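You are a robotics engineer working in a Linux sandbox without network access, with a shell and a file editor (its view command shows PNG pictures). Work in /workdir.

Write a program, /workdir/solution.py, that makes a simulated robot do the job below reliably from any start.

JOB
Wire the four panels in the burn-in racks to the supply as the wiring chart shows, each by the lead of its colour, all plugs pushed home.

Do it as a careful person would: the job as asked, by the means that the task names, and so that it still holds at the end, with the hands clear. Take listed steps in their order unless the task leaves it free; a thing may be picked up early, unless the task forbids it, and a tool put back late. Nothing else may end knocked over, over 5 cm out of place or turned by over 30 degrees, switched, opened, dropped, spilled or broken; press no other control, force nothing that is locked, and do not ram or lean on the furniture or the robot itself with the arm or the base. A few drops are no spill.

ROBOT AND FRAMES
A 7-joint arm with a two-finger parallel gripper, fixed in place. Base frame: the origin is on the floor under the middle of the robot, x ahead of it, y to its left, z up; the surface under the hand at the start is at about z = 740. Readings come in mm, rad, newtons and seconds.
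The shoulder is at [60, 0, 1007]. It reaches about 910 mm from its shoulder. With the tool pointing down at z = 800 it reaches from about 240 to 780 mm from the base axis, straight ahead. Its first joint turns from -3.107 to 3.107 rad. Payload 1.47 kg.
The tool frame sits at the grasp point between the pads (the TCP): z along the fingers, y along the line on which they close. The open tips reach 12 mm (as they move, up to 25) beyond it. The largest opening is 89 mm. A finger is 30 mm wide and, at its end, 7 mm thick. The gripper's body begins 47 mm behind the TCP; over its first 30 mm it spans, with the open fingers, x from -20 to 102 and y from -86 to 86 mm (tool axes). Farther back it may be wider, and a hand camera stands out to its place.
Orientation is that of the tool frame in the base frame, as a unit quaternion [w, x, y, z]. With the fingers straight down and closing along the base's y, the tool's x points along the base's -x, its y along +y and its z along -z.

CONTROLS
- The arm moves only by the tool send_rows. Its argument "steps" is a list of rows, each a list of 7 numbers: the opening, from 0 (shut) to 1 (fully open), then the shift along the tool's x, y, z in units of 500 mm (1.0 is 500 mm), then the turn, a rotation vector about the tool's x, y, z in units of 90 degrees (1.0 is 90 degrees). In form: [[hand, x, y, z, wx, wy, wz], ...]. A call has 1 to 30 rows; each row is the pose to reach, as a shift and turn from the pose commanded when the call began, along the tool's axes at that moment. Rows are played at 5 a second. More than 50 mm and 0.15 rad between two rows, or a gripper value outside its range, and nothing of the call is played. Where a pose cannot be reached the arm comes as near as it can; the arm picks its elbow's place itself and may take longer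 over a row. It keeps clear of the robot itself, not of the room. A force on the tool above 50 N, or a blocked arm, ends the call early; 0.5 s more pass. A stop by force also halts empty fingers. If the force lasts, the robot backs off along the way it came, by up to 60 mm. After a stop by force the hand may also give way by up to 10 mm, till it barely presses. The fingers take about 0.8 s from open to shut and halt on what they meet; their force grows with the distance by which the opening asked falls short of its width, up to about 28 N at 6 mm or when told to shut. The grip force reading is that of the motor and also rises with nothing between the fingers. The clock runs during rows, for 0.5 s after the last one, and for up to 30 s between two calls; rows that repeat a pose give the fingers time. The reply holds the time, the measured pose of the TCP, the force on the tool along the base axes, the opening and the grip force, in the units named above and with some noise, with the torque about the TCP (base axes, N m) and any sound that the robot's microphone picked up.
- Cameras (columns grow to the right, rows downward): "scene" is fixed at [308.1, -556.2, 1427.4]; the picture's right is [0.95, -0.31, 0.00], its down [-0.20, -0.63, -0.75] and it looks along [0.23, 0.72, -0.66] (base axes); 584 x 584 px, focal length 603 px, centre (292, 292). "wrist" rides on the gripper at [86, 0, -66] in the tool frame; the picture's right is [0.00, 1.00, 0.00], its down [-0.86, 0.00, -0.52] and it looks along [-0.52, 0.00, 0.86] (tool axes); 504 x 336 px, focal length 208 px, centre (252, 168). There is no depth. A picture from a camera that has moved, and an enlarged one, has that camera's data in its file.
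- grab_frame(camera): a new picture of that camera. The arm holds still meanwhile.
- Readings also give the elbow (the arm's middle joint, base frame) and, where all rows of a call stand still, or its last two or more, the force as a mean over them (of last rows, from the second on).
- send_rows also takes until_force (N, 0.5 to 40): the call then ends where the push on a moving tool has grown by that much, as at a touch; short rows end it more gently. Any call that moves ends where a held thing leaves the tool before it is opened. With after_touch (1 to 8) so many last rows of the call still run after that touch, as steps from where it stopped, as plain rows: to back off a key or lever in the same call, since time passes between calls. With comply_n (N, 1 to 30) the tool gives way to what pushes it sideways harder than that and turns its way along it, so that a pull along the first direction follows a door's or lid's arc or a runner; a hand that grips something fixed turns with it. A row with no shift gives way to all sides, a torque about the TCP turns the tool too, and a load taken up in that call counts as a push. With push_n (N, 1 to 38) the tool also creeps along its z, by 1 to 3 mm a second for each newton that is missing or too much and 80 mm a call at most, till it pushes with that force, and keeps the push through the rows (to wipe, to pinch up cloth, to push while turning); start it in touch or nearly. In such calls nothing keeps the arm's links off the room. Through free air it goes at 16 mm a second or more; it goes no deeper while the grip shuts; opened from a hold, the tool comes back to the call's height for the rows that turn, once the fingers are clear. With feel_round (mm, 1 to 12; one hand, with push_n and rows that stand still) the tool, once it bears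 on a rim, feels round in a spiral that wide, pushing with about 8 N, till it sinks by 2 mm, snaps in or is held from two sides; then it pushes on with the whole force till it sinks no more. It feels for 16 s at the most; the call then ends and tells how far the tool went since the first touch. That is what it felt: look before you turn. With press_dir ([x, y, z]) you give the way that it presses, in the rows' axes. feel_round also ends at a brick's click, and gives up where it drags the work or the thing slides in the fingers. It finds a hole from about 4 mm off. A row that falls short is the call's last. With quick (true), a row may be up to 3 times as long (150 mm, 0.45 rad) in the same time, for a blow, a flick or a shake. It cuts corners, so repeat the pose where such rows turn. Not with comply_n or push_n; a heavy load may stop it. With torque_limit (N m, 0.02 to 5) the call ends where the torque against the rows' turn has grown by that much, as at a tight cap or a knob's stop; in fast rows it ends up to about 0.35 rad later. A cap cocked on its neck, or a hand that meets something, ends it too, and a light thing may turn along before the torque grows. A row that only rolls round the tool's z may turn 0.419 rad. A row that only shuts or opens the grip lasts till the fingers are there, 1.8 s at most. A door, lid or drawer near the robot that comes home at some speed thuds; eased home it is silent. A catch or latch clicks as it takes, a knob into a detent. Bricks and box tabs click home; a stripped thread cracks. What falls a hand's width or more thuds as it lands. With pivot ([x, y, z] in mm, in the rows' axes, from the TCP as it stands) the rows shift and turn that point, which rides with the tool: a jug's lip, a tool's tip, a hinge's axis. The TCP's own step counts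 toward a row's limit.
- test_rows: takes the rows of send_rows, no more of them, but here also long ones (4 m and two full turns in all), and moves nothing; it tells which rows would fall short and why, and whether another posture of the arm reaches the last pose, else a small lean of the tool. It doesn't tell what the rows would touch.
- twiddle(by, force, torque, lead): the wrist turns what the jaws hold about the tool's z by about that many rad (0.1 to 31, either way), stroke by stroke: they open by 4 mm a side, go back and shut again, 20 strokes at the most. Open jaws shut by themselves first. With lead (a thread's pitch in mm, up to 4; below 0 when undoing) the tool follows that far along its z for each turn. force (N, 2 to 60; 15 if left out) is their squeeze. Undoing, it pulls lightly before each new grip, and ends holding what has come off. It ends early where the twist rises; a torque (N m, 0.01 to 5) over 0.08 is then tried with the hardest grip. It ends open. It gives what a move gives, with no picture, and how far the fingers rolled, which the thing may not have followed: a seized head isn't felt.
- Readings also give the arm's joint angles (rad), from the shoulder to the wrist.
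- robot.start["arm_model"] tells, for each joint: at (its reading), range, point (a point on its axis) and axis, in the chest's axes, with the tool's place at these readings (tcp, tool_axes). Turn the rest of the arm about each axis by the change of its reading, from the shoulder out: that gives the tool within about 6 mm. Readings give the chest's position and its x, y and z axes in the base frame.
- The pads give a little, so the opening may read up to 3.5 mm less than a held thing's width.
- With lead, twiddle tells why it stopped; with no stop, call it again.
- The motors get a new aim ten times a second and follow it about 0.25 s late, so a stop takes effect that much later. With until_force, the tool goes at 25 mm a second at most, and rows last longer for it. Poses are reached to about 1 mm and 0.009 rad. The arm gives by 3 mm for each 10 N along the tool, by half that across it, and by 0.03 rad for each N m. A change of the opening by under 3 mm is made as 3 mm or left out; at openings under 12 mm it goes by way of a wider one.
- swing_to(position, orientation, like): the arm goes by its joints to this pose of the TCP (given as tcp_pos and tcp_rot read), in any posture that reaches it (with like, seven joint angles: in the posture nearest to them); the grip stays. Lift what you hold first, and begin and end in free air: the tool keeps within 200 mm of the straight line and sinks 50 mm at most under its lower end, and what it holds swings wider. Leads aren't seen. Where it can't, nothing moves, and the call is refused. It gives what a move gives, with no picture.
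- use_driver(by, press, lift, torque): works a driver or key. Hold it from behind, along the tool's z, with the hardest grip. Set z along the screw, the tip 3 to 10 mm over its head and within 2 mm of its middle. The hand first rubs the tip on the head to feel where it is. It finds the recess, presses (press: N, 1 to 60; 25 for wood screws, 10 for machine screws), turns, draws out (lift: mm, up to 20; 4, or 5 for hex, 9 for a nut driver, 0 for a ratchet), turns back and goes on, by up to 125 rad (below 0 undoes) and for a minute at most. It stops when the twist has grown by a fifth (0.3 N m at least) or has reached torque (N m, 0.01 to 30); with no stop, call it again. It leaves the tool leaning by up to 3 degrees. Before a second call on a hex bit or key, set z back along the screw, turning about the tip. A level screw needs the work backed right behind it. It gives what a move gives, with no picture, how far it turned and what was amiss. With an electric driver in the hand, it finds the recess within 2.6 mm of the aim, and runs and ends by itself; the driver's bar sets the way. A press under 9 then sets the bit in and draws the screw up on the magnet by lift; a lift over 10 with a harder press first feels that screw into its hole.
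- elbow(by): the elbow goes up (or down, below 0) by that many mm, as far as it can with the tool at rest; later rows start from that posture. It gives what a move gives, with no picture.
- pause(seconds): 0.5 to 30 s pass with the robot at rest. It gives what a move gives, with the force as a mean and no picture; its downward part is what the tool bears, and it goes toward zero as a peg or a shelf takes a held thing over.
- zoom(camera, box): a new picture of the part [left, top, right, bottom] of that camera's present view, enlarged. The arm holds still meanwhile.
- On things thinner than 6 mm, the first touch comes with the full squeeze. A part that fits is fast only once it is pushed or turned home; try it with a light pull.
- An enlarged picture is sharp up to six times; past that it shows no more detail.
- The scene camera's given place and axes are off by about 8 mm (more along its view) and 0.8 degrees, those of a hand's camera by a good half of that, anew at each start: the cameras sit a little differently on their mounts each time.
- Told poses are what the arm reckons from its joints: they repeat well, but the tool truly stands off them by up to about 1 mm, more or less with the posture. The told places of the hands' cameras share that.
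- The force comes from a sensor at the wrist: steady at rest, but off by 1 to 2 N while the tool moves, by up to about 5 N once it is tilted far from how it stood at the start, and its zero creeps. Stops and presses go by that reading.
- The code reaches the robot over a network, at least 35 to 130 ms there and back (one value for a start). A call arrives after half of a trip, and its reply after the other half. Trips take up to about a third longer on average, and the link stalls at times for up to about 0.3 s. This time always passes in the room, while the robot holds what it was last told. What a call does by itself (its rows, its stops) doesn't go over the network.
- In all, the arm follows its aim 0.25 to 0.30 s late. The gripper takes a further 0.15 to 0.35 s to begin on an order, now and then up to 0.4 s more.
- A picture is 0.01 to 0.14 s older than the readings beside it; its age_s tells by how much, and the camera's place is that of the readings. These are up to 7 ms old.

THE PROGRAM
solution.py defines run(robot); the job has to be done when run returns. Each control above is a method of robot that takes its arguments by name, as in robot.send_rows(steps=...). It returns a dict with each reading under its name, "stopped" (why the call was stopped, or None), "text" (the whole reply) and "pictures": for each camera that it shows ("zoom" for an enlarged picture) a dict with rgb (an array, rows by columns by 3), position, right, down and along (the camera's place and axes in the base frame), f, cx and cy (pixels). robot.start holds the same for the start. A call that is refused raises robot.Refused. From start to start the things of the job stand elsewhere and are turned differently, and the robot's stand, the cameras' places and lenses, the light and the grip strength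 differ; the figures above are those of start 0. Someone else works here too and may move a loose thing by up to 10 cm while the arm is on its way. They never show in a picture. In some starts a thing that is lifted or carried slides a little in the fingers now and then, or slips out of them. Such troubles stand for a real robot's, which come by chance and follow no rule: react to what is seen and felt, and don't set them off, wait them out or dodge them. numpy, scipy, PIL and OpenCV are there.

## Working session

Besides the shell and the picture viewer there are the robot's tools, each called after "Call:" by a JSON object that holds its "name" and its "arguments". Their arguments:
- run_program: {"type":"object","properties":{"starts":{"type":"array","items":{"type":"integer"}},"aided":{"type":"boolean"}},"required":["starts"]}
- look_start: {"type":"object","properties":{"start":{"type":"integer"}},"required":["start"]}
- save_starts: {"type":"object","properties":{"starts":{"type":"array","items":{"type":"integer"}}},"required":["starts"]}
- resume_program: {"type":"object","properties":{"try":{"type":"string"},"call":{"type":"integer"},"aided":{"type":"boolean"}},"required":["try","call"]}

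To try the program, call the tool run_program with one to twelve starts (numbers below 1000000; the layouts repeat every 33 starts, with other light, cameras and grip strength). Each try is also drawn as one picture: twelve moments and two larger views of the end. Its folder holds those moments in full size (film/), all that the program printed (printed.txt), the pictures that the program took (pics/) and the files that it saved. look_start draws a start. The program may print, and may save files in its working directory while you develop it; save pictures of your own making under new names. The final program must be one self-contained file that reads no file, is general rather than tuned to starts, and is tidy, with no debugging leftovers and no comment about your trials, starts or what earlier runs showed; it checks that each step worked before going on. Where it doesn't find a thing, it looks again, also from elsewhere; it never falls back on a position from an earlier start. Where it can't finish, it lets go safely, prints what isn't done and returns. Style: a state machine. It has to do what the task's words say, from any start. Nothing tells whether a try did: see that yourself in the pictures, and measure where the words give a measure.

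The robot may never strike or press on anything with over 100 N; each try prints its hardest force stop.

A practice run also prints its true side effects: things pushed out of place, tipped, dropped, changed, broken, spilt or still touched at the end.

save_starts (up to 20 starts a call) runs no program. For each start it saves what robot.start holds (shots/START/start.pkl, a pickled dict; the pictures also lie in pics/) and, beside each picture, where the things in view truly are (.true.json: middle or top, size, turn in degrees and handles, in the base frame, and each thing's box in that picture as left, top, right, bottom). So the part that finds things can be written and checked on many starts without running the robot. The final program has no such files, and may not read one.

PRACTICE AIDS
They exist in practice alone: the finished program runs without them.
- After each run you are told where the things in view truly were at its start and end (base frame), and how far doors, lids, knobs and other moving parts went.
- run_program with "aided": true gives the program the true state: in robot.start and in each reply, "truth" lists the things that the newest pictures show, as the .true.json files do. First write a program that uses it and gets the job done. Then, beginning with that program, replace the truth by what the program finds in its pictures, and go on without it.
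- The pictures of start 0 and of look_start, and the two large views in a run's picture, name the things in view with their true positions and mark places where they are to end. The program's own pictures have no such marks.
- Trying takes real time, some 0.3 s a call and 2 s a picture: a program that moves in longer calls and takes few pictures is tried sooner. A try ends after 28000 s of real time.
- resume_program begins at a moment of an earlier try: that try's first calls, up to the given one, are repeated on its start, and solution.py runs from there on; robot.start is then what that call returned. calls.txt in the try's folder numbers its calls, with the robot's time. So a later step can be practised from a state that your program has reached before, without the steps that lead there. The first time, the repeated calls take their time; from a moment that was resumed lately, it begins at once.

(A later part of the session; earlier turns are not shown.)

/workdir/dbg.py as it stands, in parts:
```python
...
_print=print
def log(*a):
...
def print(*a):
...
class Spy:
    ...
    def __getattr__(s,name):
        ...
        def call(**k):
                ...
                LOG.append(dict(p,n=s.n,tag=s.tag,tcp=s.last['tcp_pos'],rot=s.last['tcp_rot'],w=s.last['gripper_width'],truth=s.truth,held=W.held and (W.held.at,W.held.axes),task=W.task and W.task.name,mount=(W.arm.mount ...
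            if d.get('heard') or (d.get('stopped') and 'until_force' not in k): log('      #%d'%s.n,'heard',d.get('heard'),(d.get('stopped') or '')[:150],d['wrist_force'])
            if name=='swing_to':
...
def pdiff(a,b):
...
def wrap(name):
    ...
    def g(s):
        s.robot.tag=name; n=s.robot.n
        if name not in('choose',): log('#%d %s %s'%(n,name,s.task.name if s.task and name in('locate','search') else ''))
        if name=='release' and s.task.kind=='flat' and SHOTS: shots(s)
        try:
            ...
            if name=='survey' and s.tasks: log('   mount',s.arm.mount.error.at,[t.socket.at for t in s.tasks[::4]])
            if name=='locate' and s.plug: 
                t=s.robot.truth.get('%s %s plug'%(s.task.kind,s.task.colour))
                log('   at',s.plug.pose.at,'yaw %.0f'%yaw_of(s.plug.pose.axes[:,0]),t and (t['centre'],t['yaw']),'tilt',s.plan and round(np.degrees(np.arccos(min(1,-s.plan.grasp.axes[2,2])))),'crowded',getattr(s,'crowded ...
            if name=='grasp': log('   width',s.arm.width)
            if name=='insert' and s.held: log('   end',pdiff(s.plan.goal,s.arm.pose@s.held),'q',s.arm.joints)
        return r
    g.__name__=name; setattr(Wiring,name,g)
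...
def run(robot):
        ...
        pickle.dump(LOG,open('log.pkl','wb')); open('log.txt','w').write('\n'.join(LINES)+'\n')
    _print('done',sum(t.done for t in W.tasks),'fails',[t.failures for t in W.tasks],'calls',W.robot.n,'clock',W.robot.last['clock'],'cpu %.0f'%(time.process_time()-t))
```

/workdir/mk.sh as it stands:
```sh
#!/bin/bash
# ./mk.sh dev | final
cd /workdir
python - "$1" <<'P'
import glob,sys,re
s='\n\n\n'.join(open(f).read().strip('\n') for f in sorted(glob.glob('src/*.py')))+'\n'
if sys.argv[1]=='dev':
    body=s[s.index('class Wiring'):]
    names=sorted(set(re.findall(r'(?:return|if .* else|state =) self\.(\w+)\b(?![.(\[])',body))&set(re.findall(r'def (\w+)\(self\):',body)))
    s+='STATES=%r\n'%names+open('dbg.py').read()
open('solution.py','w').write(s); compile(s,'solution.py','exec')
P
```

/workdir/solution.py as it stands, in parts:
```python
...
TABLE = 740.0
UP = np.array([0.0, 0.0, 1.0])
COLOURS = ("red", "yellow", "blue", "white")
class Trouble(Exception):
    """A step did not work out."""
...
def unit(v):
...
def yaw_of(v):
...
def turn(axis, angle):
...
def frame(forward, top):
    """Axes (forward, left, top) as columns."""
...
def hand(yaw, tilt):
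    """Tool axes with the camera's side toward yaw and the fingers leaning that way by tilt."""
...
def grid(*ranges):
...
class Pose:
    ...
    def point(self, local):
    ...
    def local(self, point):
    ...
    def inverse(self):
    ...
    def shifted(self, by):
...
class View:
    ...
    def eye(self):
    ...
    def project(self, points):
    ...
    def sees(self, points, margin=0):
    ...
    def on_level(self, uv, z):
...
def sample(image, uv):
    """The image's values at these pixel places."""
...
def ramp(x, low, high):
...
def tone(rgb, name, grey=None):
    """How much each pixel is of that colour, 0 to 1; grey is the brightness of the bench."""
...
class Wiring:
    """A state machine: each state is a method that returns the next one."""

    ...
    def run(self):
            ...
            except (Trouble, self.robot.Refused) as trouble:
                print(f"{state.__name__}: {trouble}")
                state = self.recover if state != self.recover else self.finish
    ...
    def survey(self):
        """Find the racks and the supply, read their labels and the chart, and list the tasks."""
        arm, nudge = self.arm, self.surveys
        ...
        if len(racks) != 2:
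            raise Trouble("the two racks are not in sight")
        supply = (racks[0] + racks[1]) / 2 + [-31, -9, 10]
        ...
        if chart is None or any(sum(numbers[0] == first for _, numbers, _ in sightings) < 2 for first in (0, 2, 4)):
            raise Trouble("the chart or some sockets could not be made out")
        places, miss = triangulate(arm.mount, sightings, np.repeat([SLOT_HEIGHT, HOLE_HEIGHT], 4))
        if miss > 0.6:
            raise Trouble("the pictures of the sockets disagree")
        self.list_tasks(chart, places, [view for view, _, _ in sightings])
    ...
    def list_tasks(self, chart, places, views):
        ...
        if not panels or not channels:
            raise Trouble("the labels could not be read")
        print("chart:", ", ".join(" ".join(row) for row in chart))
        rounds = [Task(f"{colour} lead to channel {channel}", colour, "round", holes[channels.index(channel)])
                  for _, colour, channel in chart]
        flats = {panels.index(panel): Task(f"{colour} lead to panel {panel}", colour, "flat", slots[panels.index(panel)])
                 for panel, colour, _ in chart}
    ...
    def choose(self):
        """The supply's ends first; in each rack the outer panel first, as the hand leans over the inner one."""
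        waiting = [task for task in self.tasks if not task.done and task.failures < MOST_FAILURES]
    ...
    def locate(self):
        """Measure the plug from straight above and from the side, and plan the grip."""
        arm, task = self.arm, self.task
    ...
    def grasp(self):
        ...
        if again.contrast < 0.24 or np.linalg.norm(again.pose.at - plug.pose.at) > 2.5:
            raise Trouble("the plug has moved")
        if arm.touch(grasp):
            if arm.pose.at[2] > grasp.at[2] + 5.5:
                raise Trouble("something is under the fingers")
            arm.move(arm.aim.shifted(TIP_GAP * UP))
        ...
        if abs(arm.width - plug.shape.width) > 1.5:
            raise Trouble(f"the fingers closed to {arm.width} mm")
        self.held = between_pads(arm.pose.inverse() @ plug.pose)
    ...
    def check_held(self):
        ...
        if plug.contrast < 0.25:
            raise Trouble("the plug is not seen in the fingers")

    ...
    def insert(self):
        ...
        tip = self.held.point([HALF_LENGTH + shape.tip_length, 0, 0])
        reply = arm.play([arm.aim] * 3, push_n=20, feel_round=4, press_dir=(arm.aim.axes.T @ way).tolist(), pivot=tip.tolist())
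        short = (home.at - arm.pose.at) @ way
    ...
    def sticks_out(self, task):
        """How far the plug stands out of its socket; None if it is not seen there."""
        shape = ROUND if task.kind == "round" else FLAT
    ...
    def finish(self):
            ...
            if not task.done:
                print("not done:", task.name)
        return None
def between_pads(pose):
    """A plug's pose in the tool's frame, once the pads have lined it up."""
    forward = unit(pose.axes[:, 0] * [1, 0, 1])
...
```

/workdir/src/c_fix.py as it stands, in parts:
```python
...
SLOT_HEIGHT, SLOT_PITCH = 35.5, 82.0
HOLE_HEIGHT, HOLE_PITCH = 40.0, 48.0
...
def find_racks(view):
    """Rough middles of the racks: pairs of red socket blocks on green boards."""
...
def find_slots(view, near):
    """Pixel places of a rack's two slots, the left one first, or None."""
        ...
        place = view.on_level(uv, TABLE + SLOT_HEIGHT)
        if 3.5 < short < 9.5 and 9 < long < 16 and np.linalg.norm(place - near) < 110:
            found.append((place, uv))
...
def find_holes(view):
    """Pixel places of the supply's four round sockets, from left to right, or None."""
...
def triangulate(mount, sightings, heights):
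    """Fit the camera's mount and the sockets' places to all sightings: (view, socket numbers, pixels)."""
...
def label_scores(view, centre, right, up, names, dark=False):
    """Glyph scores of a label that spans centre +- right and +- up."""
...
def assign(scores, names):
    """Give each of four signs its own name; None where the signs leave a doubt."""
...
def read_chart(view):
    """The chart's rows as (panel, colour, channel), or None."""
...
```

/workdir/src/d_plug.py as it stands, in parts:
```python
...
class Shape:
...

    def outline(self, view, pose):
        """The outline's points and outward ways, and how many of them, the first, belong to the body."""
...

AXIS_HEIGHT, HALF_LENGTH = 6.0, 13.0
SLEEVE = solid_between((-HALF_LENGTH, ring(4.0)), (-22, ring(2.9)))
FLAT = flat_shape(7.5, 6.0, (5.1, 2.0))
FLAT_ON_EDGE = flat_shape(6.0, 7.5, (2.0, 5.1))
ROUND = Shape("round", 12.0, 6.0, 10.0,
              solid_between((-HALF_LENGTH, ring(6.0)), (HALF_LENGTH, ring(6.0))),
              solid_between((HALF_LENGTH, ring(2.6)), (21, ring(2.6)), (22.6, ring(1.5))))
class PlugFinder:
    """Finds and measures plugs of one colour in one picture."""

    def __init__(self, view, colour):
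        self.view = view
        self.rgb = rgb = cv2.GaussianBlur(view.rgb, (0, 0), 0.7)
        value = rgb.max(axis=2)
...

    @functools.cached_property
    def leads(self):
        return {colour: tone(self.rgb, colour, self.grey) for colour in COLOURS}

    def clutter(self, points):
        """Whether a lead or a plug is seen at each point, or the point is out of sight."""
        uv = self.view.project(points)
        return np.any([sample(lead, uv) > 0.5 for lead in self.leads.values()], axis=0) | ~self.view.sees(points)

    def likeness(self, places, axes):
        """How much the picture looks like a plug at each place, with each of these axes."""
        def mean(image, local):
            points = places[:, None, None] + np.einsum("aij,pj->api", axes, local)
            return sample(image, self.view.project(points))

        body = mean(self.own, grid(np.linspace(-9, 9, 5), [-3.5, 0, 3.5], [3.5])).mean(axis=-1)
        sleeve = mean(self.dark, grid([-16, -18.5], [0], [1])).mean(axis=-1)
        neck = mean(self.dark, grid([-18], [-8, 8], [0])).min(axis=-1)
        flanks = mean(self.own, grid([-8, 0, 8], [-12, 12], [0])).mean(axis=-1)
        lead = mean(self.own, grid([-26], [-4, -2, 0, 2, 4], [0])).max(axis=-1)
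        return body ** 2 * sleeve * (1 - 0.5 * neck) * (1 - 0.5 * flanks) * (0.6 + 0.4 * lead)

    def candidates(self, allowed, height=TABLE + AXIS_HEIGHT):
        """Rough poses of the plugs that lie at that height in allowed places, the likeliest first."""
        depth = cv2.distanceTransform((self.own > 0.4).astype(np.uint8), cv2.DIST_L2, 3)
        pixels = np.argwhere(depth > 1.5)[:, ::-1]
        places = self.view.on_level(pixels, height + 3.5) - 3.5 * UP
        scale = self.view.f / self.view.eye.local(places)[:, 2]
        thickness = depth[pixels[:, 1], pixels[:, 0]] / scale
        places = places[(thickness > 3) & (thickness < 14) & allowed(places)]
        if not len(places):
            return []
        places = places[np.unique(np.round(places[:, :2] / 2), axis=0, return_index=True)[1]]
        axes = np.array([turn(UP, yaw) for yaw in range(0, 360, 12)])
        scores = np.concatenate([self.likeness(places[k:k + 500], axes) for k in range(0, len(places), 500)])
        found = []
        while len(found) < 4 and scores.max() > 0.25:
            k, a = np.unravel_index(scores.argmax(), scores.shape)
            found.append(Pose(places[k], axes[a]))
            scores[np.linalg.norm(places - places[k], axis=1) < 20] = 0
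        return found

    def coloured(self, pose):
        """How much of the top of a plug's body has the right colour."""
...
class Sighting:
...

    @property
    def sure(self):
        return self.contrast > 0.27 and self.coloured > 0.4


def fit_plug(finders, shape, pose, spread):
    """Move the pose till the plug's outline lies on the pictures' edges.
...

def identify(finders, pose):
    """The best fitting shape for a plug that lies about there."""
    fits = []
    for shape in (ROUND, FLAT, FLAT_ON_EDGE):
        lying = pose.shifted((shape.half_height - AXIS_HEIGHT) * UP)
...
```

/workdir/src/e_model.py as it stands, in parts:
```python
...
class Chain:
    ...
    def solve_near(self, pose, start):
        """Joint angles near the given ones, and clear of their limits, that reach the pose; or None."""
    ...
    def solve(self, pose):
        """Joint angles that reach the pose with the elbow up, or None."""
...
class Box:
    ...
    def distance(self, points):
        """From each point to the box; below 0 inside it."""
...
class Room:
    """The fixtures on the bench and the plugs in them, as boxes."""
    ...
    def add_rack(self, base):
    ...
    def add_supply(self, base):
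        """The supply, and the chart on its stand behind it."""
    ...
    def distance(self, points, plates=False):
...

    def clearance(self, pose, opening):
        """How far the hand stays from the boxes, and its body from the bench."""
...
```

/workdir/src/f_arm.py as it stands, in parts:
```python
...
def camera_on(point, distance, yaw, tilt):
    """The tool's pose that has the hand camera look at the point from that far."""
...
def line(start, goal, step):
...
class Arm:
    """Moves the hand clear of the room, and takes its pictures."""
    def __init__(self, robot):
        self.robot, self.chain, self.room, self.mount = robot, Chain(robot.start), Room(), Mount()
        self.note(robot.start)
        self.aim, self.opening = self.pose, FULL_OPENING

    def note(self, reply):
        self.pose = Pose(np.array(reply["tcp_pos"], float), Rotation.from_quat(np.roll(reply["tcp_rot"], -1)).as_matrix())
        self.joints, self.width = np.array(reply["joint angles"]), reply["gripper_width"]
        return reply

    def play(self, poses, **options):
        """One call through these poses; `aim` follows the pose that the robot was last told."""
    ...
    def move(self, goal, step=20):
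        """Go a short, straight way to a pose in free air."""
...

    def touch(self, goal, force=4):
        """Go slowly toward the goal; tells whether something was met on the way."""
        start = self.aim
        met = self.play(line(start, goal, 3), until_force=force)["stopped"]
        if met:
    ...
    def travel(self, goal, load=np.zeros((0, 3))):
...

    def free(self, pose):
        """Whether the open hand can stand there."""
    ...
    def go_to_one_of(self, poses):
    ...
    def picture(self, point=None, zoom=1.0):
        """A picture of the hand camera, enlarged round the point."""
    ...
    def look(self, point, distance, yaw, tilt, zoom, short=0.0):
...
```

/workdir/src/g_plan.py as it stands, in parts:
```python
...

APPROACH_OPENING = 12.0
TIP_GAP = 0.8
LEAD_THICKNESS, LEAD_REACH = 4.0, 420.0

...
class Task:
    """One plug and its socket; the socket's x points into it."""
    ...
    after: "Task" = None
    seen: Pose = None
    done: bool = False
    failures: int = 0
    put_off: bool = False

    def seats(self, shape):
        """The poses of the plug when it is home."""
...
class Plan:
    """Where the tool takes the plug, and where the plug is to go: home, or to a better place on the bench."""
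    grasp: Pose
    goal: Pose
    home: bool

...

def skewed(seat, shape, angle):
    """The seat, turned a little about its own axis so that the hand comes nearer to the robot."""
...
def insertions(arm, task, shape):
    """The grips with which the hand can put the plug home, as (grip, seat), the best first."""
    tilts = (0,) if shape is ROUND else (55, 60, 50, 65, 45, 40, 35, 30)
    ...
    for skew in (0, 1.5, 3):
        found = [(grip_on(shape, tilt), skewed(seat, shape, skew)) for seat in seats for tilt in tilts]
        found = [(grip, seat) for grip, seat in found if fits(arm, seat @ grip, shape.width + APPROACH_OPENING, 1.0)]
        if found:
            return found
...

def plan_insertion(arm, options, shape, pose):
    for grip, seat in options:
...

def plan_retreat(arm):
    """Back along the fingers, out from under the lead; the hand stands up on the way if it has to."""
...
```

```bash
cd /workdir; mkdir -p old; cp -r src old/src_018; python - <<'E'
import re
def sub(f,a,b):
    s=open(f).read(); assert s.count(a)==1,(f,a,s.count(a)); open(f,'w').write(s.replace(a,b))
sub('src/c_fix.py','if 3.5 < short < 9.5 and 9 < long < 16','if 2 < short < 9.5 and 8 < long < 16')

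# ---- plug finder
f='src/d_plug.py'; s=open(f).read()
a=s.index('    @functools.cached_property'); b=s.index('    def coloured(self, pose)')
s=s[:a]+'''    @functools.cached_property
    def others(self):
        """How much each pixel is of the colour of another lead."""
        return np.max([tone(self.rgb, colour, self.grey) for colour in COLOURS if colour != self.colour], axis=0)

    def cluttered(self, points):
        """Whether another lead is seen at each point."""
        return (sample(self.others, self.view.project(points)) > 0.5) & self.view.sees(points)

    def probe(self, image, places, axes, local):
        """The image's values at these local points, for each place and each of the axes."""
        return sample(image, self.view.project(places[:, None, None] + np.einsum("aij,pj->api", axes, local)))

    def like_plug(self, places, axes):
        """How much the picture looks like a plug at each place, with each of these axes."""
        body = self.probe(self.own, places, axes, grid(np.linspace(-9, 9, 5), [-3.5, 0, 3.5], [3.5])).mean(axis=-1)
        sleeve = self.probe(self.dark, places, axes, grid([-16, -18.5], [0], [1])).mean(axis=-1)
        neck = self.probe(self.dark, places, axes, grid([-18], [-8, 8], [0])).min(axis=-1)
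        flanks = self.probe(self.own, places, axes, grid([-8, 0, 8], [-12, 12], [0])).mean(axis=-1)
        lead = self.probe(self.own, places, axes, grid([-26], [-4, -2, 0, 2, 4], [0])).max(axis=-1)
        return body ** 2 * sleeve * (1 - 0.5 * neck) * (1 - 0.5 * flanks) * (0.6 + 0.4 * lead)

    def like_lead(self, places, axes):
        """How much the picture looks like a straight piece of the lead, with room for a finger on each side."""
        along = np.arange(-18, 19, 3)
        core = self.probe(self.own, places, axes, grid(along, [0], [0])).mean(axis=-1)
        wide = self.probe(self.own, places, axes, grid(along, [-1.5, 0, 1.5], [0]))
        unbroken = wide.reshape(wide.shape[:2] + (-1, 3)).max(axis=-1).min(axis=-1)
        taken = np.maximum(self.own, self.others)
        beside = self.probe(taken, places, axes, grid(along, [-15, -12, -9, -6, 6, 9, 12, 15], [0])).mean(axis=-1)
        return core * ramp(unbroken, 0.1, 0.4) * ramp(beside, 0.05, 0)

    def best_poses(self, places, likeness, least, apart):
        """The poses with the best likeness, the best first."""
        if not len(places):
            return []
        places = places[np.unique(np.round(places[:, :2] / 1.5), axis=0, return_index=True)[1]]
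        axes = np.array([turn(UP, yaw) for yaw in range(0, 360, 8)])
        scores = np.concatenate([likeness(places[k:k + 200], axes) for k in range(0, len(places), 200)])
        found = []
        while scores.max() > least:
            k, a = np.unravel_index(scores.argmax(), scores.shape)
            found.append(Pose(places[k], axes[a]))
            scores[np.linalg.norm(places - places[k], axis=1) < apart] = 0
        return found

    def patches(self, room, height, thinnest, thickest):
        """Places at that height over the open bench that lie this deep (mm) within the colour."""
        depth = cv2.distanceTransform((self.own > 0.4).astype(np.uint8), cv2.DIST_L2, 3)
        pixels = np.argwhere(depth > 0)[:, ::-1]
        places = self.view.on_level(pixels, TABLE + height)
        thickness = depth[pixels[:, 1], pixels[:, 0]] * self.view.eye.local(places)[:, 2] / self.view.f
        places = places[(thickness > thinnest) & (thickness < thickest)]
        return places[room.open_bench(places, self.view.eye.at)]

    def plugs(self, room):
        """Rough poses of the plugs on the bench, the likeliest first."""
        return self.best_poses(self.patches(room, AXIS_HEIGHT + 3.5, 3, 14) - 3.5 * UP, self.like_plug, 0.25, 20)[:4]

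    def pinches(self, room):
        """Poses along the lead where the fingers can take it by itself."""
        return self.best_poses(self.patches(room, LEAD_THICKNESS / 2, 0.8, 3.5), self.like_lead, 0.4, 10)

'''+s[b:]
s=s.replace('''        self.view = view
        self.rgb = rgb''','''        self.view, self.colour = view, colour
        self.rgb = rgb''').replace('"""Finds and measures plugs of one colour in one picture."""','"""Finds and measures the lead of one colour, and its plugs, in one picture."""')
s=s.replace('AXIS_HEIGHT, HALF_LENGTH = 6.0, 13.0','AXIS_HEIGHT, HALF_LENGTH, LEAD_THICKNESS = 6.0, 13.0, 4.0')
s=s.replace('''def identify(finders, pose):
    """The best fitting shape for a plug that lies about there."""
    fits = []
    for shape in (ROUND, FLAT, FLAT_ON_EDGE):''','''def identify(finders, pose, kinds):
    """The best fitting shape of these kinds for a plug that lies about there."""
    fits = []
    for shape in (shape for shape in (ROUND, FLAT, FLAT_ON_EDGE) if shape.kind in kinds):''')
open(f,'w').write(s)

sub('src/e_model.py','''    def clearance(self''','''    def open_bench(self, places, eye):
        """Whether each place lies on the bare bench, with no box between it and the eye."""
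        rays = (eye - places) / (eye - places)[:, 2:]
        sight = places[:, None] + rays[:, None] * np.arange(0, 90, 8)[:, None]
        return ((self.distance(sight).min(axis=1) > 2) & (self.distance(places * [1, 1, 0] + TABLE * UP, plates=True) > 0)
                & (np.linalg.norm(places[:, :2], axis=1) < 900) & (places[:, 0] > 220))

    def clearance(self''')

f='src/f_arm.py'
sub(f,'''        self.note(robot.start)
''','''        self.sounds = []
        self.note(robot.start)
''')
sub(f,'''reply["gripper_width"]
''','''reply["gripper_width"]
        self.sounds += [str(reply["heard"])] if reply.get("heard") else []
''')
sub(f,'''    def play(self''','''    def heard(self, sound):
        """Whether that sound was picked up since it was last asked for."""
        before, self.sounds = self.sounds, [heard for heard in self.sounds if sound not in heard]
        return before != self.sounds

    def play(self''')
sub(f,'''    def touch(self, goal, force=4):''','''    def touch(self, goal, force=4, step=3):''')
sub(f,'line(start, goal, 3), until_force','line(start, goal, step), until_force')

f='src/g_plan.py'; s=open(f).read()
s=s.replace('LEAD_THICKNESS, LEAD_REACH = 4.0, 420.0','LEAD_REACH = 400.0\nPINCH_OPENING = 14.0\nTOW_HEIGHT = 55.0')
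s=s.replace('''    seen: Pose = None
    done: bool = False
''','''    other_end: "Task" = None
    seen: Pose = None
    last_place: np.ndarray = None
    false_places: tuple = ()
    plan: "Plan" = None
    done: bool = False
''')
s=s.replace('''    def seats(self''','''    @property
    def shape(self):
        return ROUND if self.kind == "round" else FLAT

    def seats(self''')
s=s.replace('''    """Where the tool takes the plug, and where the plug is to go: home, or to a better place on the bench."""
    grasp: Pose
    goal: Pose
    home: bool''','''    """How a plug is put home: the tool's pose in the plug's frame, and the plug's pose in its socket."""
    shape: Shape
    grip: Pose
    seat: Pose''')
s=s.replace('''"""The grips with which the hand can put the plug home, as (grip, seat), the best first."""''','''"""The plans by which the hand can put the plug home, the best first."""''')
s=s.replace('''        found = [(grip_on(shape, tilt), skewed(seat, shape, skew)) for seat in seats for tilt in tilts]
        found = [(grip, seat) for grip, seat in found if fits(arm, seat @ grip, shape.width + APPROACH_OPENING, 1.0)]
''','''        found = [Plan(shape, grip_on(shape, tilt), skewed(seat, skew)) for seat in seats for tilt in tilts]
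        found = [plan for plan in found if fits(arm, plan.seat @ plan.grip, shape.opening, 1.0)]
''').replace('def skewed(seat, shape, angle)','def skewed(seat, angle)')
a=s.index('def plan_insertion'); b=s.index('def plan_retreat')
s=s[:a]+'''def usable(arm, plans, pose, room=3.0):
    """The first of the plans whose grip fits on a plug that lies there, or None."""
    return next((plan for plan in plans if fits(arm, level(pose) @ plan.grip, plan.shape.opening, room)), None)


def pinch_grips(arm, pinch):
    """The tool's poses in the frame of a piece of lead from which it can be pinched."""
    grips = [Pose((25 + TIP_GAP - LEAD_THICKNESS / 2) * UP, hand(yaw, 0)) for yaw in (0, 180)]
    return [grip for grip in grips if fits(arm, pinch @ grip, PINCH_OPENING, 4.0)]


def plan_tow(arm, task, pinch, length, cluttered):
    """The tool's poses that pinch the lead and lay the plug, `length` beyond the pinch, on a good spot."""
    plans, grips = insertions(arm, task, task.shape), pinch_grips(arm, pinch)
    plug = pinch.point([length, 0, 0])
    anchor = task.other_end.socket.at if task.other_end.done else plug
    choices = grid(np.arange(380, 581, 20), plug[1] + np.arange(-200, 201, 20), np.arange(-90, 91, 22.5))
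    turns = np.abs((choices[:, 2] - yaw_of(pinch.axes[:, 0]) + 180) % 360 - 180)
    ways = np.linalg.norm(choices[:, :2] - plug[:2], axis=1)
    footprint = grid(np.arange(-length - 18, 31, 3), np.arange(-24, 25, 3), [-3])
    spots = [Pose(np.array([x, y, TABLE + AXIS_HEIGHT]), turn(UP, yaw)) for x, y, yaw in choices]
    costs = np.abs(ways - 60 - 15 * task.failures) + 0.6 * turns + [
        3 * cluttered(spot.point(footprint)).sum() + 4 * max(70 - arm.room.distance(spot.at, plates=True), 0) for spot in spots]
    for spot in (spots[k] for k in np.argsort(costs)[:400]):
        end = Pose(spot.point([-length, 0, LEAD_THICKNESS / 2 - AXIS_HEIGHT]), spot.axes)
        if end.at[0] < 320 or np.linalg.norm(end.at - anchor) + length > LEAD_REACH or not usable(arm, plans, spot, 12):
            continue
        for grip in grips:
            path = [pinch @ grip, (pinch @ grip).shifted(TOW_HEIGHT * UP),
                    (end @ grip).shifted(TOW_HEIGHT * UP + 30 * end.axes[:, 0]), (end @ grip).shifted(3 * UP)]
            if arm.can_follow(path, PINCH_OPENING):
                return path
    return None


'''+s[b:]
s=s.replace('APPROACH_OPENING = 12.0\n','')
open(f,'w').write(s)
sub('src/d_plug.py','''    def outline(self, view, pose):''','''    @property
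    def opening(self):
        """How wide the fingers come down round the plug."""
        return self.width + 12

    def outline(self, view, pose):''')
sub('src/f_arm.py','''    def free(self''','''    def can_follow(self, path, opening):
        """Whether the hand can go straight from pose to pose, clear of the room."""
        joints = self.chain.solve(path[0])
        for pose in (pose for start, goal in zip(path, path[1:]) for pose in line(start, goal, 30)):
            joints = self.chain.solve_near(pose, joints)
            if joints is None or self.room.clearance(pose, opening) < 3:
                return False
        return True

    def free(self''')
E
cat > src/h_job.py <<'E'
# ---------------------------------------------------------------- the job

MOST_SURVEYS, MOST_FAILURES, MOST_INSPECTIONS = 6, 14, 5
LOOK_DOWN = 31
PUSH = 20


class Wiring:
    """A state machine: each state is a method that returns the next one."""

    def __init__(self, robot):
        self.robot, self.arm = robot, Arm(robot)
        self.supply, self.tasks, self.task = None, [], None
        self.plug = self.grasp_pose = self.held = None
        self.surveys = self.inspections = 0

    def run(self):
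        state = self.survey
        while state:
            try:
                state = state()
            except (Trouble, self.robot.Refused) as trouble:
                print(f"{state.__name__}: {trouble}")
                state = self.recover

    # -- learning the station

    def survey(self):
        """Find the racks and the supply, read their labels and the chart, and list the tasks."""
        arm, nudge = self.arm, self.surveys
        self.surveys += 1
        arm.go_to_one_of([camera_on(np.array([560.0, 130.0 + 40 * (0, 1, -1)[nudge % 3], TABLE]), 460 + 15 * nudge, 0, 38)])
        racks = sorted(find_racks(arm.picture()), key=lambda rack: -rack[1])
        if len(racks) != 2:
            raise Trouble("the two racks are not in sight")
        supply = (racks[0] + racks[1]) / 2 + [-31, -9, 10]
        self.furnish([Pose(rack, np.eye(3)) for rack in racks], Pose(supply, np.eye(3)))
        chart = read_chart(arm.look(supply + [215, 0, 80], 420 + 20 * nudge, 0, 80, 1.5))
        sightings = []
        for numbers, place, far, yaw, tilt in (
                ([4, 5, 6, 7], supply, 230, 0, 48), ([0, 1], racks[0], 250, 70, 45), ([0, 1], racks[0], 240, -115, -20),
                ([4, 5, 6, 7], supply, 240, -140, -12), ([2, 3], racks[1], 250, -75, 45), ([2, 3], racks[1], 240, 110, -15),
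                ([4, 5, 6, 7], supply, 240, 140, -12)):
            view = arm.look(place, far + 10 * nudge, yaw, tilt, 2, short=90 if yaw == 0 else 8 * nudge)
            uv = find_holes(view) if place is supply else find_slots(view, place)
            if uv is not None:
                sightings.append((view, numbers, uv))
        if chart is None or any(sum(numbers[0] == first for _, numbers, _ in sightings) < 2 for first in (0, 2, 4)):
            raise Trouble("the chart or some sockets could not be made out")
        places, miss = triangulate(arm.mount, sightings, np.repeat([SLOT_HEIGHT, HOLE_HEIGHT], 4))
        if miss > 0.6:
            raise Trouble("the pictures of the sockets disagree")
        self.list_tasks(chart, places, [view for view, _, _ in sightings])
        return self.choose

    def furnish(self, racks, supply):
        self.arm.room = Room()
        for rack in racks:
            self.arm.room.add_rack(rack.shifted((TABLE - rack.at[2]) * UP))
        self.arm.room.add_supply(supply.shifted((TABLE - supply.at[2]) * UP))
        self.supply = supply

    def list_tasks(self, chart, places, views):
        groups = [places[:2], places[2:4], places[4:]]
        *racks, supply = [Pose(group.mean(axis=0), turn(UP, yaw_of(group[0] - group[-1]) - 90)) for group in groups]
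        self.furnish(racks, supply)
        slots = [Pose(places[k], racks[k // 2].axes @ turn([0, 1, 0], 90) @ turn([1, 0, 0], 90)) for k in range(4)]
        holes = [Pose(place, supply.axes) for place in places[4:]]
        panels = assign([np.max([label_scores(view, place + rack.axes @ [-98, -15, -32], -18 * rack.axes[:, 1],
                                              14 * rack.axes[:, 0], "ABCD") for view in views], axis=0)
                         for place, rack in zip(places, np.repeat(racks, 2))], "ABCD")
        channels = assign([np.max([label_scores(view, hole.at + 28 * UP, -16 * hole.axes[:, 1], 14 * UP, "1234", True)
                                   for view in views], axis=0) for hole in holes], "1234")
        if not panels or not channels:
            raise Trouble("the labels could not be read")
        print("chart:", ", ".join(" ".join(row) for row in chart))
        rounds, flats = [], {}
        for panel, colour, channel in chart:
            near = Task(f"{colour} lead to channel {channel}", colour, "round", holes[channels.index(channel)])
            far = Task(f"{colour} lead to panel {panel}", colour, "flat", slots[panels.index(panel)], other_end=near)
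            near.other_end = flats[panels.index(panel)] = far
            rounds.append(near)
        flats[1].after, flats[2].after = flats[0], flats[3]
        self.tasks = rounds + [flats[k] for k in (0, 1, 3, 2)]

    # -- finding a plug

    def choose(self):
        """The supply's ends first; in each rack the outer panel first, as the hand leans over the inner one."""
        waiting = [task for task in self.tasks if not task.done and task.failures < MOST_FAILURES]
        if not waiting or self.arm.heard("pop"):
            return self.inspect
        waiting = [task for task in waiting if task.kind == waiting[0].kind and task.after not in waiting]
        self.task = min(waiting, key=lambda task: task.put_off)
        return self.locate if self.task.seen else self.search

    def overviews(self, count=None):
        """Pictures of the bench from above, beginning where the plug was last known to be."""
        arm, middle, known = self.arm, self.supply.at[1], self.task.last_place
        spots = [(500, middle + side) for side in (0, 230, -230)]
        spots += [(x, middle + side) for x in (600, 330) for side in (-330, -110, 110, 330)]
        if known is not None:
            spots.insert(0, (min(known[0], 560), known[1]))
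        for x, y in spots[:count]:
            spot = np.array([x, y + 12 * (self.task.failures % 3), TABLE])
            arm.go_to_one_of(camera_on(spot - [90, 0, 0], far, 0, tilt) for far in (400, 350) for tilt in (25, 10, 40, -5))
            yield arm.picture(spot, 1.6)

    def search(self):
        """Look over the bench, noting every plug that is still to be wired."""
        for view in self.overviews():
            for colour in COLOURS:
                self.note_plugs(view, [task for task in self.tasks if task.colour == colour and not task.done])
            if self.task.seen:
                return self.locate
        print(f"search: the plug for the {self.task.name} is not seen on the bench")
        return self.tow

    def note_plugs(self, view, ends):
        if all(task.seen for task in ends):
            return
        for pose in PlugFinder(view, ends[0].colour).plugs(self.arm.room):
            known = [task.seen.at for task in ends if task.seen] + [place for task in ends for place in task.false_places]
            if all(np.linalg.norm(place - pose.at) > 15 for place in known):
                plug = identify([PlugFinder(self.arm.picture(pose.at, 5), ends[0].colour)], pose, [task.kind for task in ends])
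                for task in ends:
                    if plug.sure and task.kind == plug.shape.kind and not task.seen:
                        task.seen = plug.pose

    def locate(self):
        """Measure the plug from straight above and from the side, and plan the grip."""
        arm, task = self.arm, self.task
        rough, task.seen = task.seen, None
        yaw = yaw_of(rough.axes[:, 0])
        arm.go_to_one_of(camera_on(rough.at, far, yaw + more, LOOK_DOWN + lean)
                         for lean in (0, 20) for more in (0, 90, -90, 180) for far in (190, 230))
        above = PlugFinder(arm.picture(rough.at, 2.5), task.colour)
        found = min(above.plugs(arm.room), key=lambda pose: np.linalg.norm(pose.at - rough.at), default=None)
        if found is None:
            task.last_place, task.false_places = rough.at, (rough.at, *task.false_places[:2])
            return self.search
        arm.go_to_one_of(arm.aim.shifted(side * found.axes[:, 1] + rise * UP) for rise in (0, 40) for side in (90, -90, 60, -60))
        finders = [above, PlugFinder(arm.picture(found.at, 4), task.colour)]
        self.plug = plug = identify(finders, found, [end.kind for end in (task, task.other_end) if not end.done])
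        if not plug.sure:
            task.false_places = (found.at, *task.false_places[:2])
            raise Trouble("what lies there does not look like a plug")
        if plug.shape.kind != task.kind:
            task.other_end.seen = plug.pose
            raise Trouble("the plug there is the lead's other end")
        task.seen, task.last_place = plug.pose, plug.pose.at
        task.plan = usable(arm, insertions(arm, task, plug.shape), plug.pose)
        if task.plan is None or covered(finders, plug) or task.failures % 4 == 3:
            return self.tow
        floor = TABLE + plug.shape.half_height + (LEAD_THICKNESS if crowded(above, plug) else 0)
        self.grasp_pose = (level(plug.pose) @ task.plan.grip).shifted(max(floor - plug.pose.at[2], 0) * UP)
        return self.grasp

    def tow(self):
        """Pinch the lead near a plug that the hand cannot get at, and draw the plug out onto the open bench."""
        arm, task = self.arm, self.task
        plug, far_end = task.last_place, task.other_end.last_place
        pinches, finders = [], []
        for view in self.overviews(4):
            finders.append(PlugFinder(view, task.colour))
            pinches += finders[-1].pinches(arm.room)
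            if task.seen and any(np.linalg.norm(pinch.at - plug) < 120 for pinch in pinches):
                break
        if plug is None and far_end is not None and pinches:
            plug = max((pinch.point([way, 0, 0]) for pinch in pinches for way in (45, -45)), key=lambda at: np.linalg.norm(at - far_end))
        if plug is None:
            raise Trouble("neither end of the lead is in sight")
        pinches = sorted(pinches, key=lambda pinch: np.linalg.norm(pinch.at - plug))
        rough = next((pinch for pinch in pinches if np.linalg.norm(pinch.at - plug) > 40 and pinch_grips(arm, pinch)), None)
        if rough is None:
            raise Trouble("no free piece of the lead is in sight")
        arm.go_to_one_of(camera_on(rough.at, 190, yaw, LOOK_DOWN + lean) for lean in (0, 20) for yaw in (0, 90, -90))
        close = PlugFinder(arm.picture(rough.at, 4), task.colour).pinches(arm.room)
        close = [pinch for pinch in close if np.linalg.norm(pinch.at - plug) > 40 and pinch_grips(arm, pinch)]
        pinch = min(close, key=lambda pinch: np.linalg.norm(pinch.at - rough.at), default=None)
        if pinch is None:
            raise Trouble("the free piece of the lead is not found again")
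        if pinch.local(plug)[0] < 0:
            pinch = Pose(pinch.at, pinch.axes @ turn(UP, 180))
        path = plan_tow(arm, task, pinch, min(np.linalg.norm(pinch.at - plug), 110), finders[0].cluttered)
        if path is None:
            raise Trouble("there is no good place to draw the plug to")
        arm.grip(PINCH_OPENING)
        arm.travel(path[0].shifted(40 * UP))
        arm.move(path[0].shifted(12 * UP))
        if arm.touch(path[0].shifted(-3 * UP), 3, 1.5):
            arm.move(arm.aim.shifted(TIP_GAP * UP))
        arm.grip(0)
        task.seen, task.false_places = None, ()
        for pose in path[1:]:
            if arm.touch(pose, 4, 15):
                arm.touch(Pose(np.array([*arm.aim.at[:2], pose.at[2] - TOW_HEIGHT * (pose is not path[-1]) + 5]), arm.aim.axes), 4, 5)
                break
        task.last_place = arm.pose.at * [1, 1, 0] + TABLE * UP
        task.failures += 1
        arm.grip(24)
        arm.move(arm.aim.shifted(45 * UP))
        return self.search

    # -- wiring it

    def grasp(self):
        arm, plug, grasp = self.arm, self.plug, self.grasp_pose
        arm.grip(plug.shape.opening)
        arm.travel(grasp.shifted(40 * UP))
        arm.move(grasp.shifted(14 * UP))
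        again = fit_plug([PlugFinder(arm.picture(plug.pose.at, 3), self.task.colour)], plug.shape, plug.pose, [2, 2, 0, 0, 0, 4])
        if again.contrast < 0.24 or np.linalg.norm(again.pose.at - plug.pose.at) > 2.5:
            raise Trouble("the plug has moved")
        if arm.touch(grasp):
            if arm.pose.at[2] > grasp.at[2] + 5.5:
                raise Trouble("something is under the fingers")
            arm.move(arm.aim.shifted(TIP_GAP * UP))
        arm.grip(0)
        if abs(arm.width - plug.shape.width) > 1.5:
            raise Trouble(f"the fingers closed to {arm.width} mm")
        self.held = between_pads(arm.pose.inverse() @ plug.pose)
        arm.move(arm.aim.shifted(40 * UP), 10)
        self.check_held()
        return self.carry

    def check_held(self):
        """See that the plug sits between the fingers as it was taken."""
        arm, shape = self.arm, self.plug.shape
        expected = arm.pose @ self.held
        plug = fit_plug([PlugFinder(arm.picture(expected.at, 4), self.task.colour)], shape, expected, [3, 0.5, 3, 0, 6, 1])
        if plug.contrast < 0.25 or abs(arm.width - shape.width) > 1.5:
            raise Trouble("the plug is not seen in the fingers")

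    def tool_for(self, plug_pose):
        return plug_pose @ self.held.inverse()

    def carry(self):
        shape, seat = self.plug.shape, self.task.plan.seat
        ready = seat.shifted(-(55 if shape is ROUND else 35) * seat.axes[:, 0])
        self.arm.travel(self.tool_for(ready), self.held.point(np.concatenate([shape.tip, shape.body])))
        self.check_held()
        return self.insert

    def insert(self):
        """Feel the plug into its socket and push till it snaps home."""
        arm, shape, seat = self.arm, self.plug.shape, self.task.plan.seat
        home, way = self.tool_for(seat), seat.axes[:, 0]
        tip = self.held.point([HALF_LENGTH + shape.tip_length, 0, 0])
        arm.heard("snap")
        for feel in (0, 4):
            arm.move(home.shifted(-(shape.tip_length + 6) * way), 5)
            arm.touch(home.shifted(3 * way), 3)
            log('      touch',pdiff(seat,arm.pose@self.held))
            arm.play([arm.aim] * (3 if feel else 8), push_n=PUSH, press_dir=(arm.aim.axes.T @ way).tolist(), pivot=tip.tolist(),
                     **({"feel_round": feel} if feel else {}))
            log('      feel',feel,pdiff(seat,arm.pose@self.held),arm.sounds,np.array(self.robot.last['wrist_force'])@seat.axes)
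            if arm.heard("snap"):
                return self.release
        short = (home.at - arm.pose.at) @ way
        arm.move(arm.aim.shifted((short - 35) * way), 5)
        raise Trouble(f"the plug did not snap in; it stayed {short:.1f} mm short")

    def release(self):
        arm, task = self.arm, self.task
        arm.grip(task.plan.shape.opening)
        self.held = None
        task.done, task.seen, task.last_place = True, None, task.socket.at
        for other in self.tasks:
            other.put_off = False
        arm.aim = arm.pose
        arm.move(plan_retreat(arm), 8)
        arm.room.plugs[task] = Box(task.socket, (-65, -8, -8), (0, 8, 8))
        return self.choose

    # -- checking, and ending

    def inspect(self):
        """Check by sight that every wired plug is still home."""
        self.inspections += 1
        for task in (task for task in self.tasks if task.done):
            out = self.sticks_out(task)
            log('   out',task.name,out,self.robot.truth.get('%s %s plug'%(task.kind,task.colour),{}).get('centre'))
            if out is None or out > 4:
                print(f"inspect: the {task.name} has come out")
                task.done = False
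                del self.arm.room.plugs[task]
        waiting = any(not task.done and task.failures < MOST_FAILURES for task in self.tasks)
        return self.choose if waiting and self.inspections < MOST_INSPECTIONS else self.finish

    def sticks_out(self, task):
        """How far the plug stands out of its socket; None if it is not seen there."""
        seat = task.seats(task.shape)[0]
        for turned in (0, 35, -35):
            if task.kind == "round":
                view = self.arm.look(seat.at, 210, turned, 38, 4)
            else:
                view = self.arm.look(seat.at, 190, yaw_of(seat.at) + turned, 60, 4, short=70)
            finder = PlugFinder(view, task.colour)
            plug = max((fit_plug([finder], replace(task.shape, tip=task.shape.body), seat.shifted(-out * seat.axes[:, 0]),
                                 [2, 0.4, 0.4, 3, 1.5, 1.5]) for out in (0, 4, 8)), key=lambda plug: plug.contrast)
            if plug.contrast > 0.27 and finder.coloured(plug.pose) > 0.4:
                return -seat.local(plug.pose.at)[0]
        return None

    def recover(self):
        """Lay down what is held, draw the hand back, and go on with what can be done."""
        arm, task = self.arm, self.task
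        held, self.held, arm.aim = self.held, None, arm.pose
        if task is None:
            return self.survey if self.surveys < MOST_SURVEYS else self.finish
        task.failures += 1
        task.put_off = True
        if held is not None and arm.width > 6:
            arm.travel(self.grasp_pose.shifted(40 * UP))
            arm.touch(self.grasp_pose.shifted(UP))
        elif held is not None:
            task.seen, task.last_place = None, arm.pose.at * [1, 1, 0] + TABLE * UP
        if task.failures > 2 * MOST_FAILURES:
            return None
        if arm.opening < 28:
            arm.grip(28)
            arm.move(arm.aim.shifted(40 * UP), 10)
        return self.choose

    def finish(self):
        for task in self.tasks:
            if not task.done:
                print("not done:", task.name)
        return None


def between_pads(pose):
    """A plug's pose in the tool's frame, once the pads have lined it up."""
    forward = unit(pose.axes[:, 0] * [1, 0, 1])
    across = np.array([0, np.sign(pose.axes[1, 1]), 0])
    return Pose(pose.at * [1, 0, 1], frame(forward, np.cross(forward, across)))


def crowded(finder, plug):
    """Whether a lead lies where the fingers come down."""
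    half = plug.shape.width / 2
    sides = np.concatenate([np.arange(half + 1.5, half + 14), -np.arange(half + 1.5, half + 14)])
    points = level(plug.pose).point(grid(np.arange(-24, 12), sides, [-3]))
    own = sample(finder.own, finder.view.project(points[np.abs(plug.pose.local(points)[:, 1]) > half + 5])) > 0.5
    return finder.cluttered(points).sum() + own.sum() > 8


def covered(finders, plug):
    """Whether another lead lies across the plug."""
    top = plug.pose.point(grid(np.arange(-20, 12), [-2, 0, 2], [plug.shape.half_height + 1]))
    return all(finder.cluttered(top).sum() > 5 for finder in finders)


def run(robot):
    Wiring(robot).run()
E
python - <<'E'
s=open('/workdir/dbg.py').read()
s=s.replace("SHOTS=1","SHOTS=0")
s=s.replace("""'tilt',s.plan and round(np.degrees(np.arccos(min(1,-s.plan.grasp.axes[2,2])))),'crowded',getattr(s,'crowded',None))""","""s.plug.shape.width,'tilt',s.task.plan and round(np.degrees(np.arccos(min(1,-s.task.plan.grip.axes[2,2])))))""")
s=s.replace("if name=='locate' and s.plug: ","if name=='locate' and s.plug and s.task.seen: ")
s=s.replace("""            if name=='insert' and s.held: log('   end',pdiff(s.plan.goal,s.arm.pose@s.held),'q',s.arm.joints)\n""","")
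s=s.replace("name in('locate','search')","name in('locate','search','tow')")
s=s.replace("""    _print('done',""","""    _print('done',""")
s+='''
_pt=plan_tow
def plan_tow(arm,task,pinch,length,cl):
    r=_pt(arm,task,pinch,length,cl); log('   pinch',pinch.at,'yaw %.0f len %.0f'%(yaw_of(pinch.axes[:,0]),length),r and (r[-1].at,round(yaw_of(r[-1].axes[:,0])-yaw_of(r[0].axes[:,0])))); return r
_cov=covered
def covered(f,p):
    r=_cov(f,p)
    if r: log('   covered')
    return r
_cr=crowded
def crowded(f,p):
    r=_cr(f,p)
    if r: log('   crowded')
    return r
_grip=Arm.grip
def grip(s,o):
    _grip(s,o)
    if o==0 and W.robot.tag=='tow': log('   pinched',s.width,s.pose.at,W.robot.last['grasp_force'])
Arm.grip=grip
'''
open('/workdir/dbg.py','w').write(s)
E
./mk.sh dev; grep STATES= solution.py
cat > sm.py <<'E'
"""sm.py RUN [starts]: short account"""
import sys,glob,re
run=int(sys.argv[1]); ds=sorted(glob.glob(f'runs/{run:03d}_start*'),key=lambda d:int(d.split('start')[1]))
for d in ds:
    if sys.argv[2:] and d.split('start')[1] not in sys.argv[2:]: continue
    print('==',d.split('start')[1]); cur=''; n=''
    for l in open(d+'/log.txt'):
        l=l.rstrip()
        m=re.match(r'#(\d+) (\w+) ?(.*)',l)
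        if m:
            n=m[1]
            if m[3]: cur=re.sub(r' lead to (channel|panel) ','',m[3])
            if m[2]=='tow': print(' ',n,cur,'TOW')
        elif l.startswith('!!') and 'chart:' not in l or re.search('REFUSED|Traceback|Error|pop|thud|covered|swing dq|left the|above|blocked',l): print(' ',n,cur,l.strip()[:130])
E
```

```text
STATES=['carry', 'choose', 'finish', 'grasp', 'insert', 'inspect', 'locate', 'recover', 'release', 'search', 'survey', 'tow']
```

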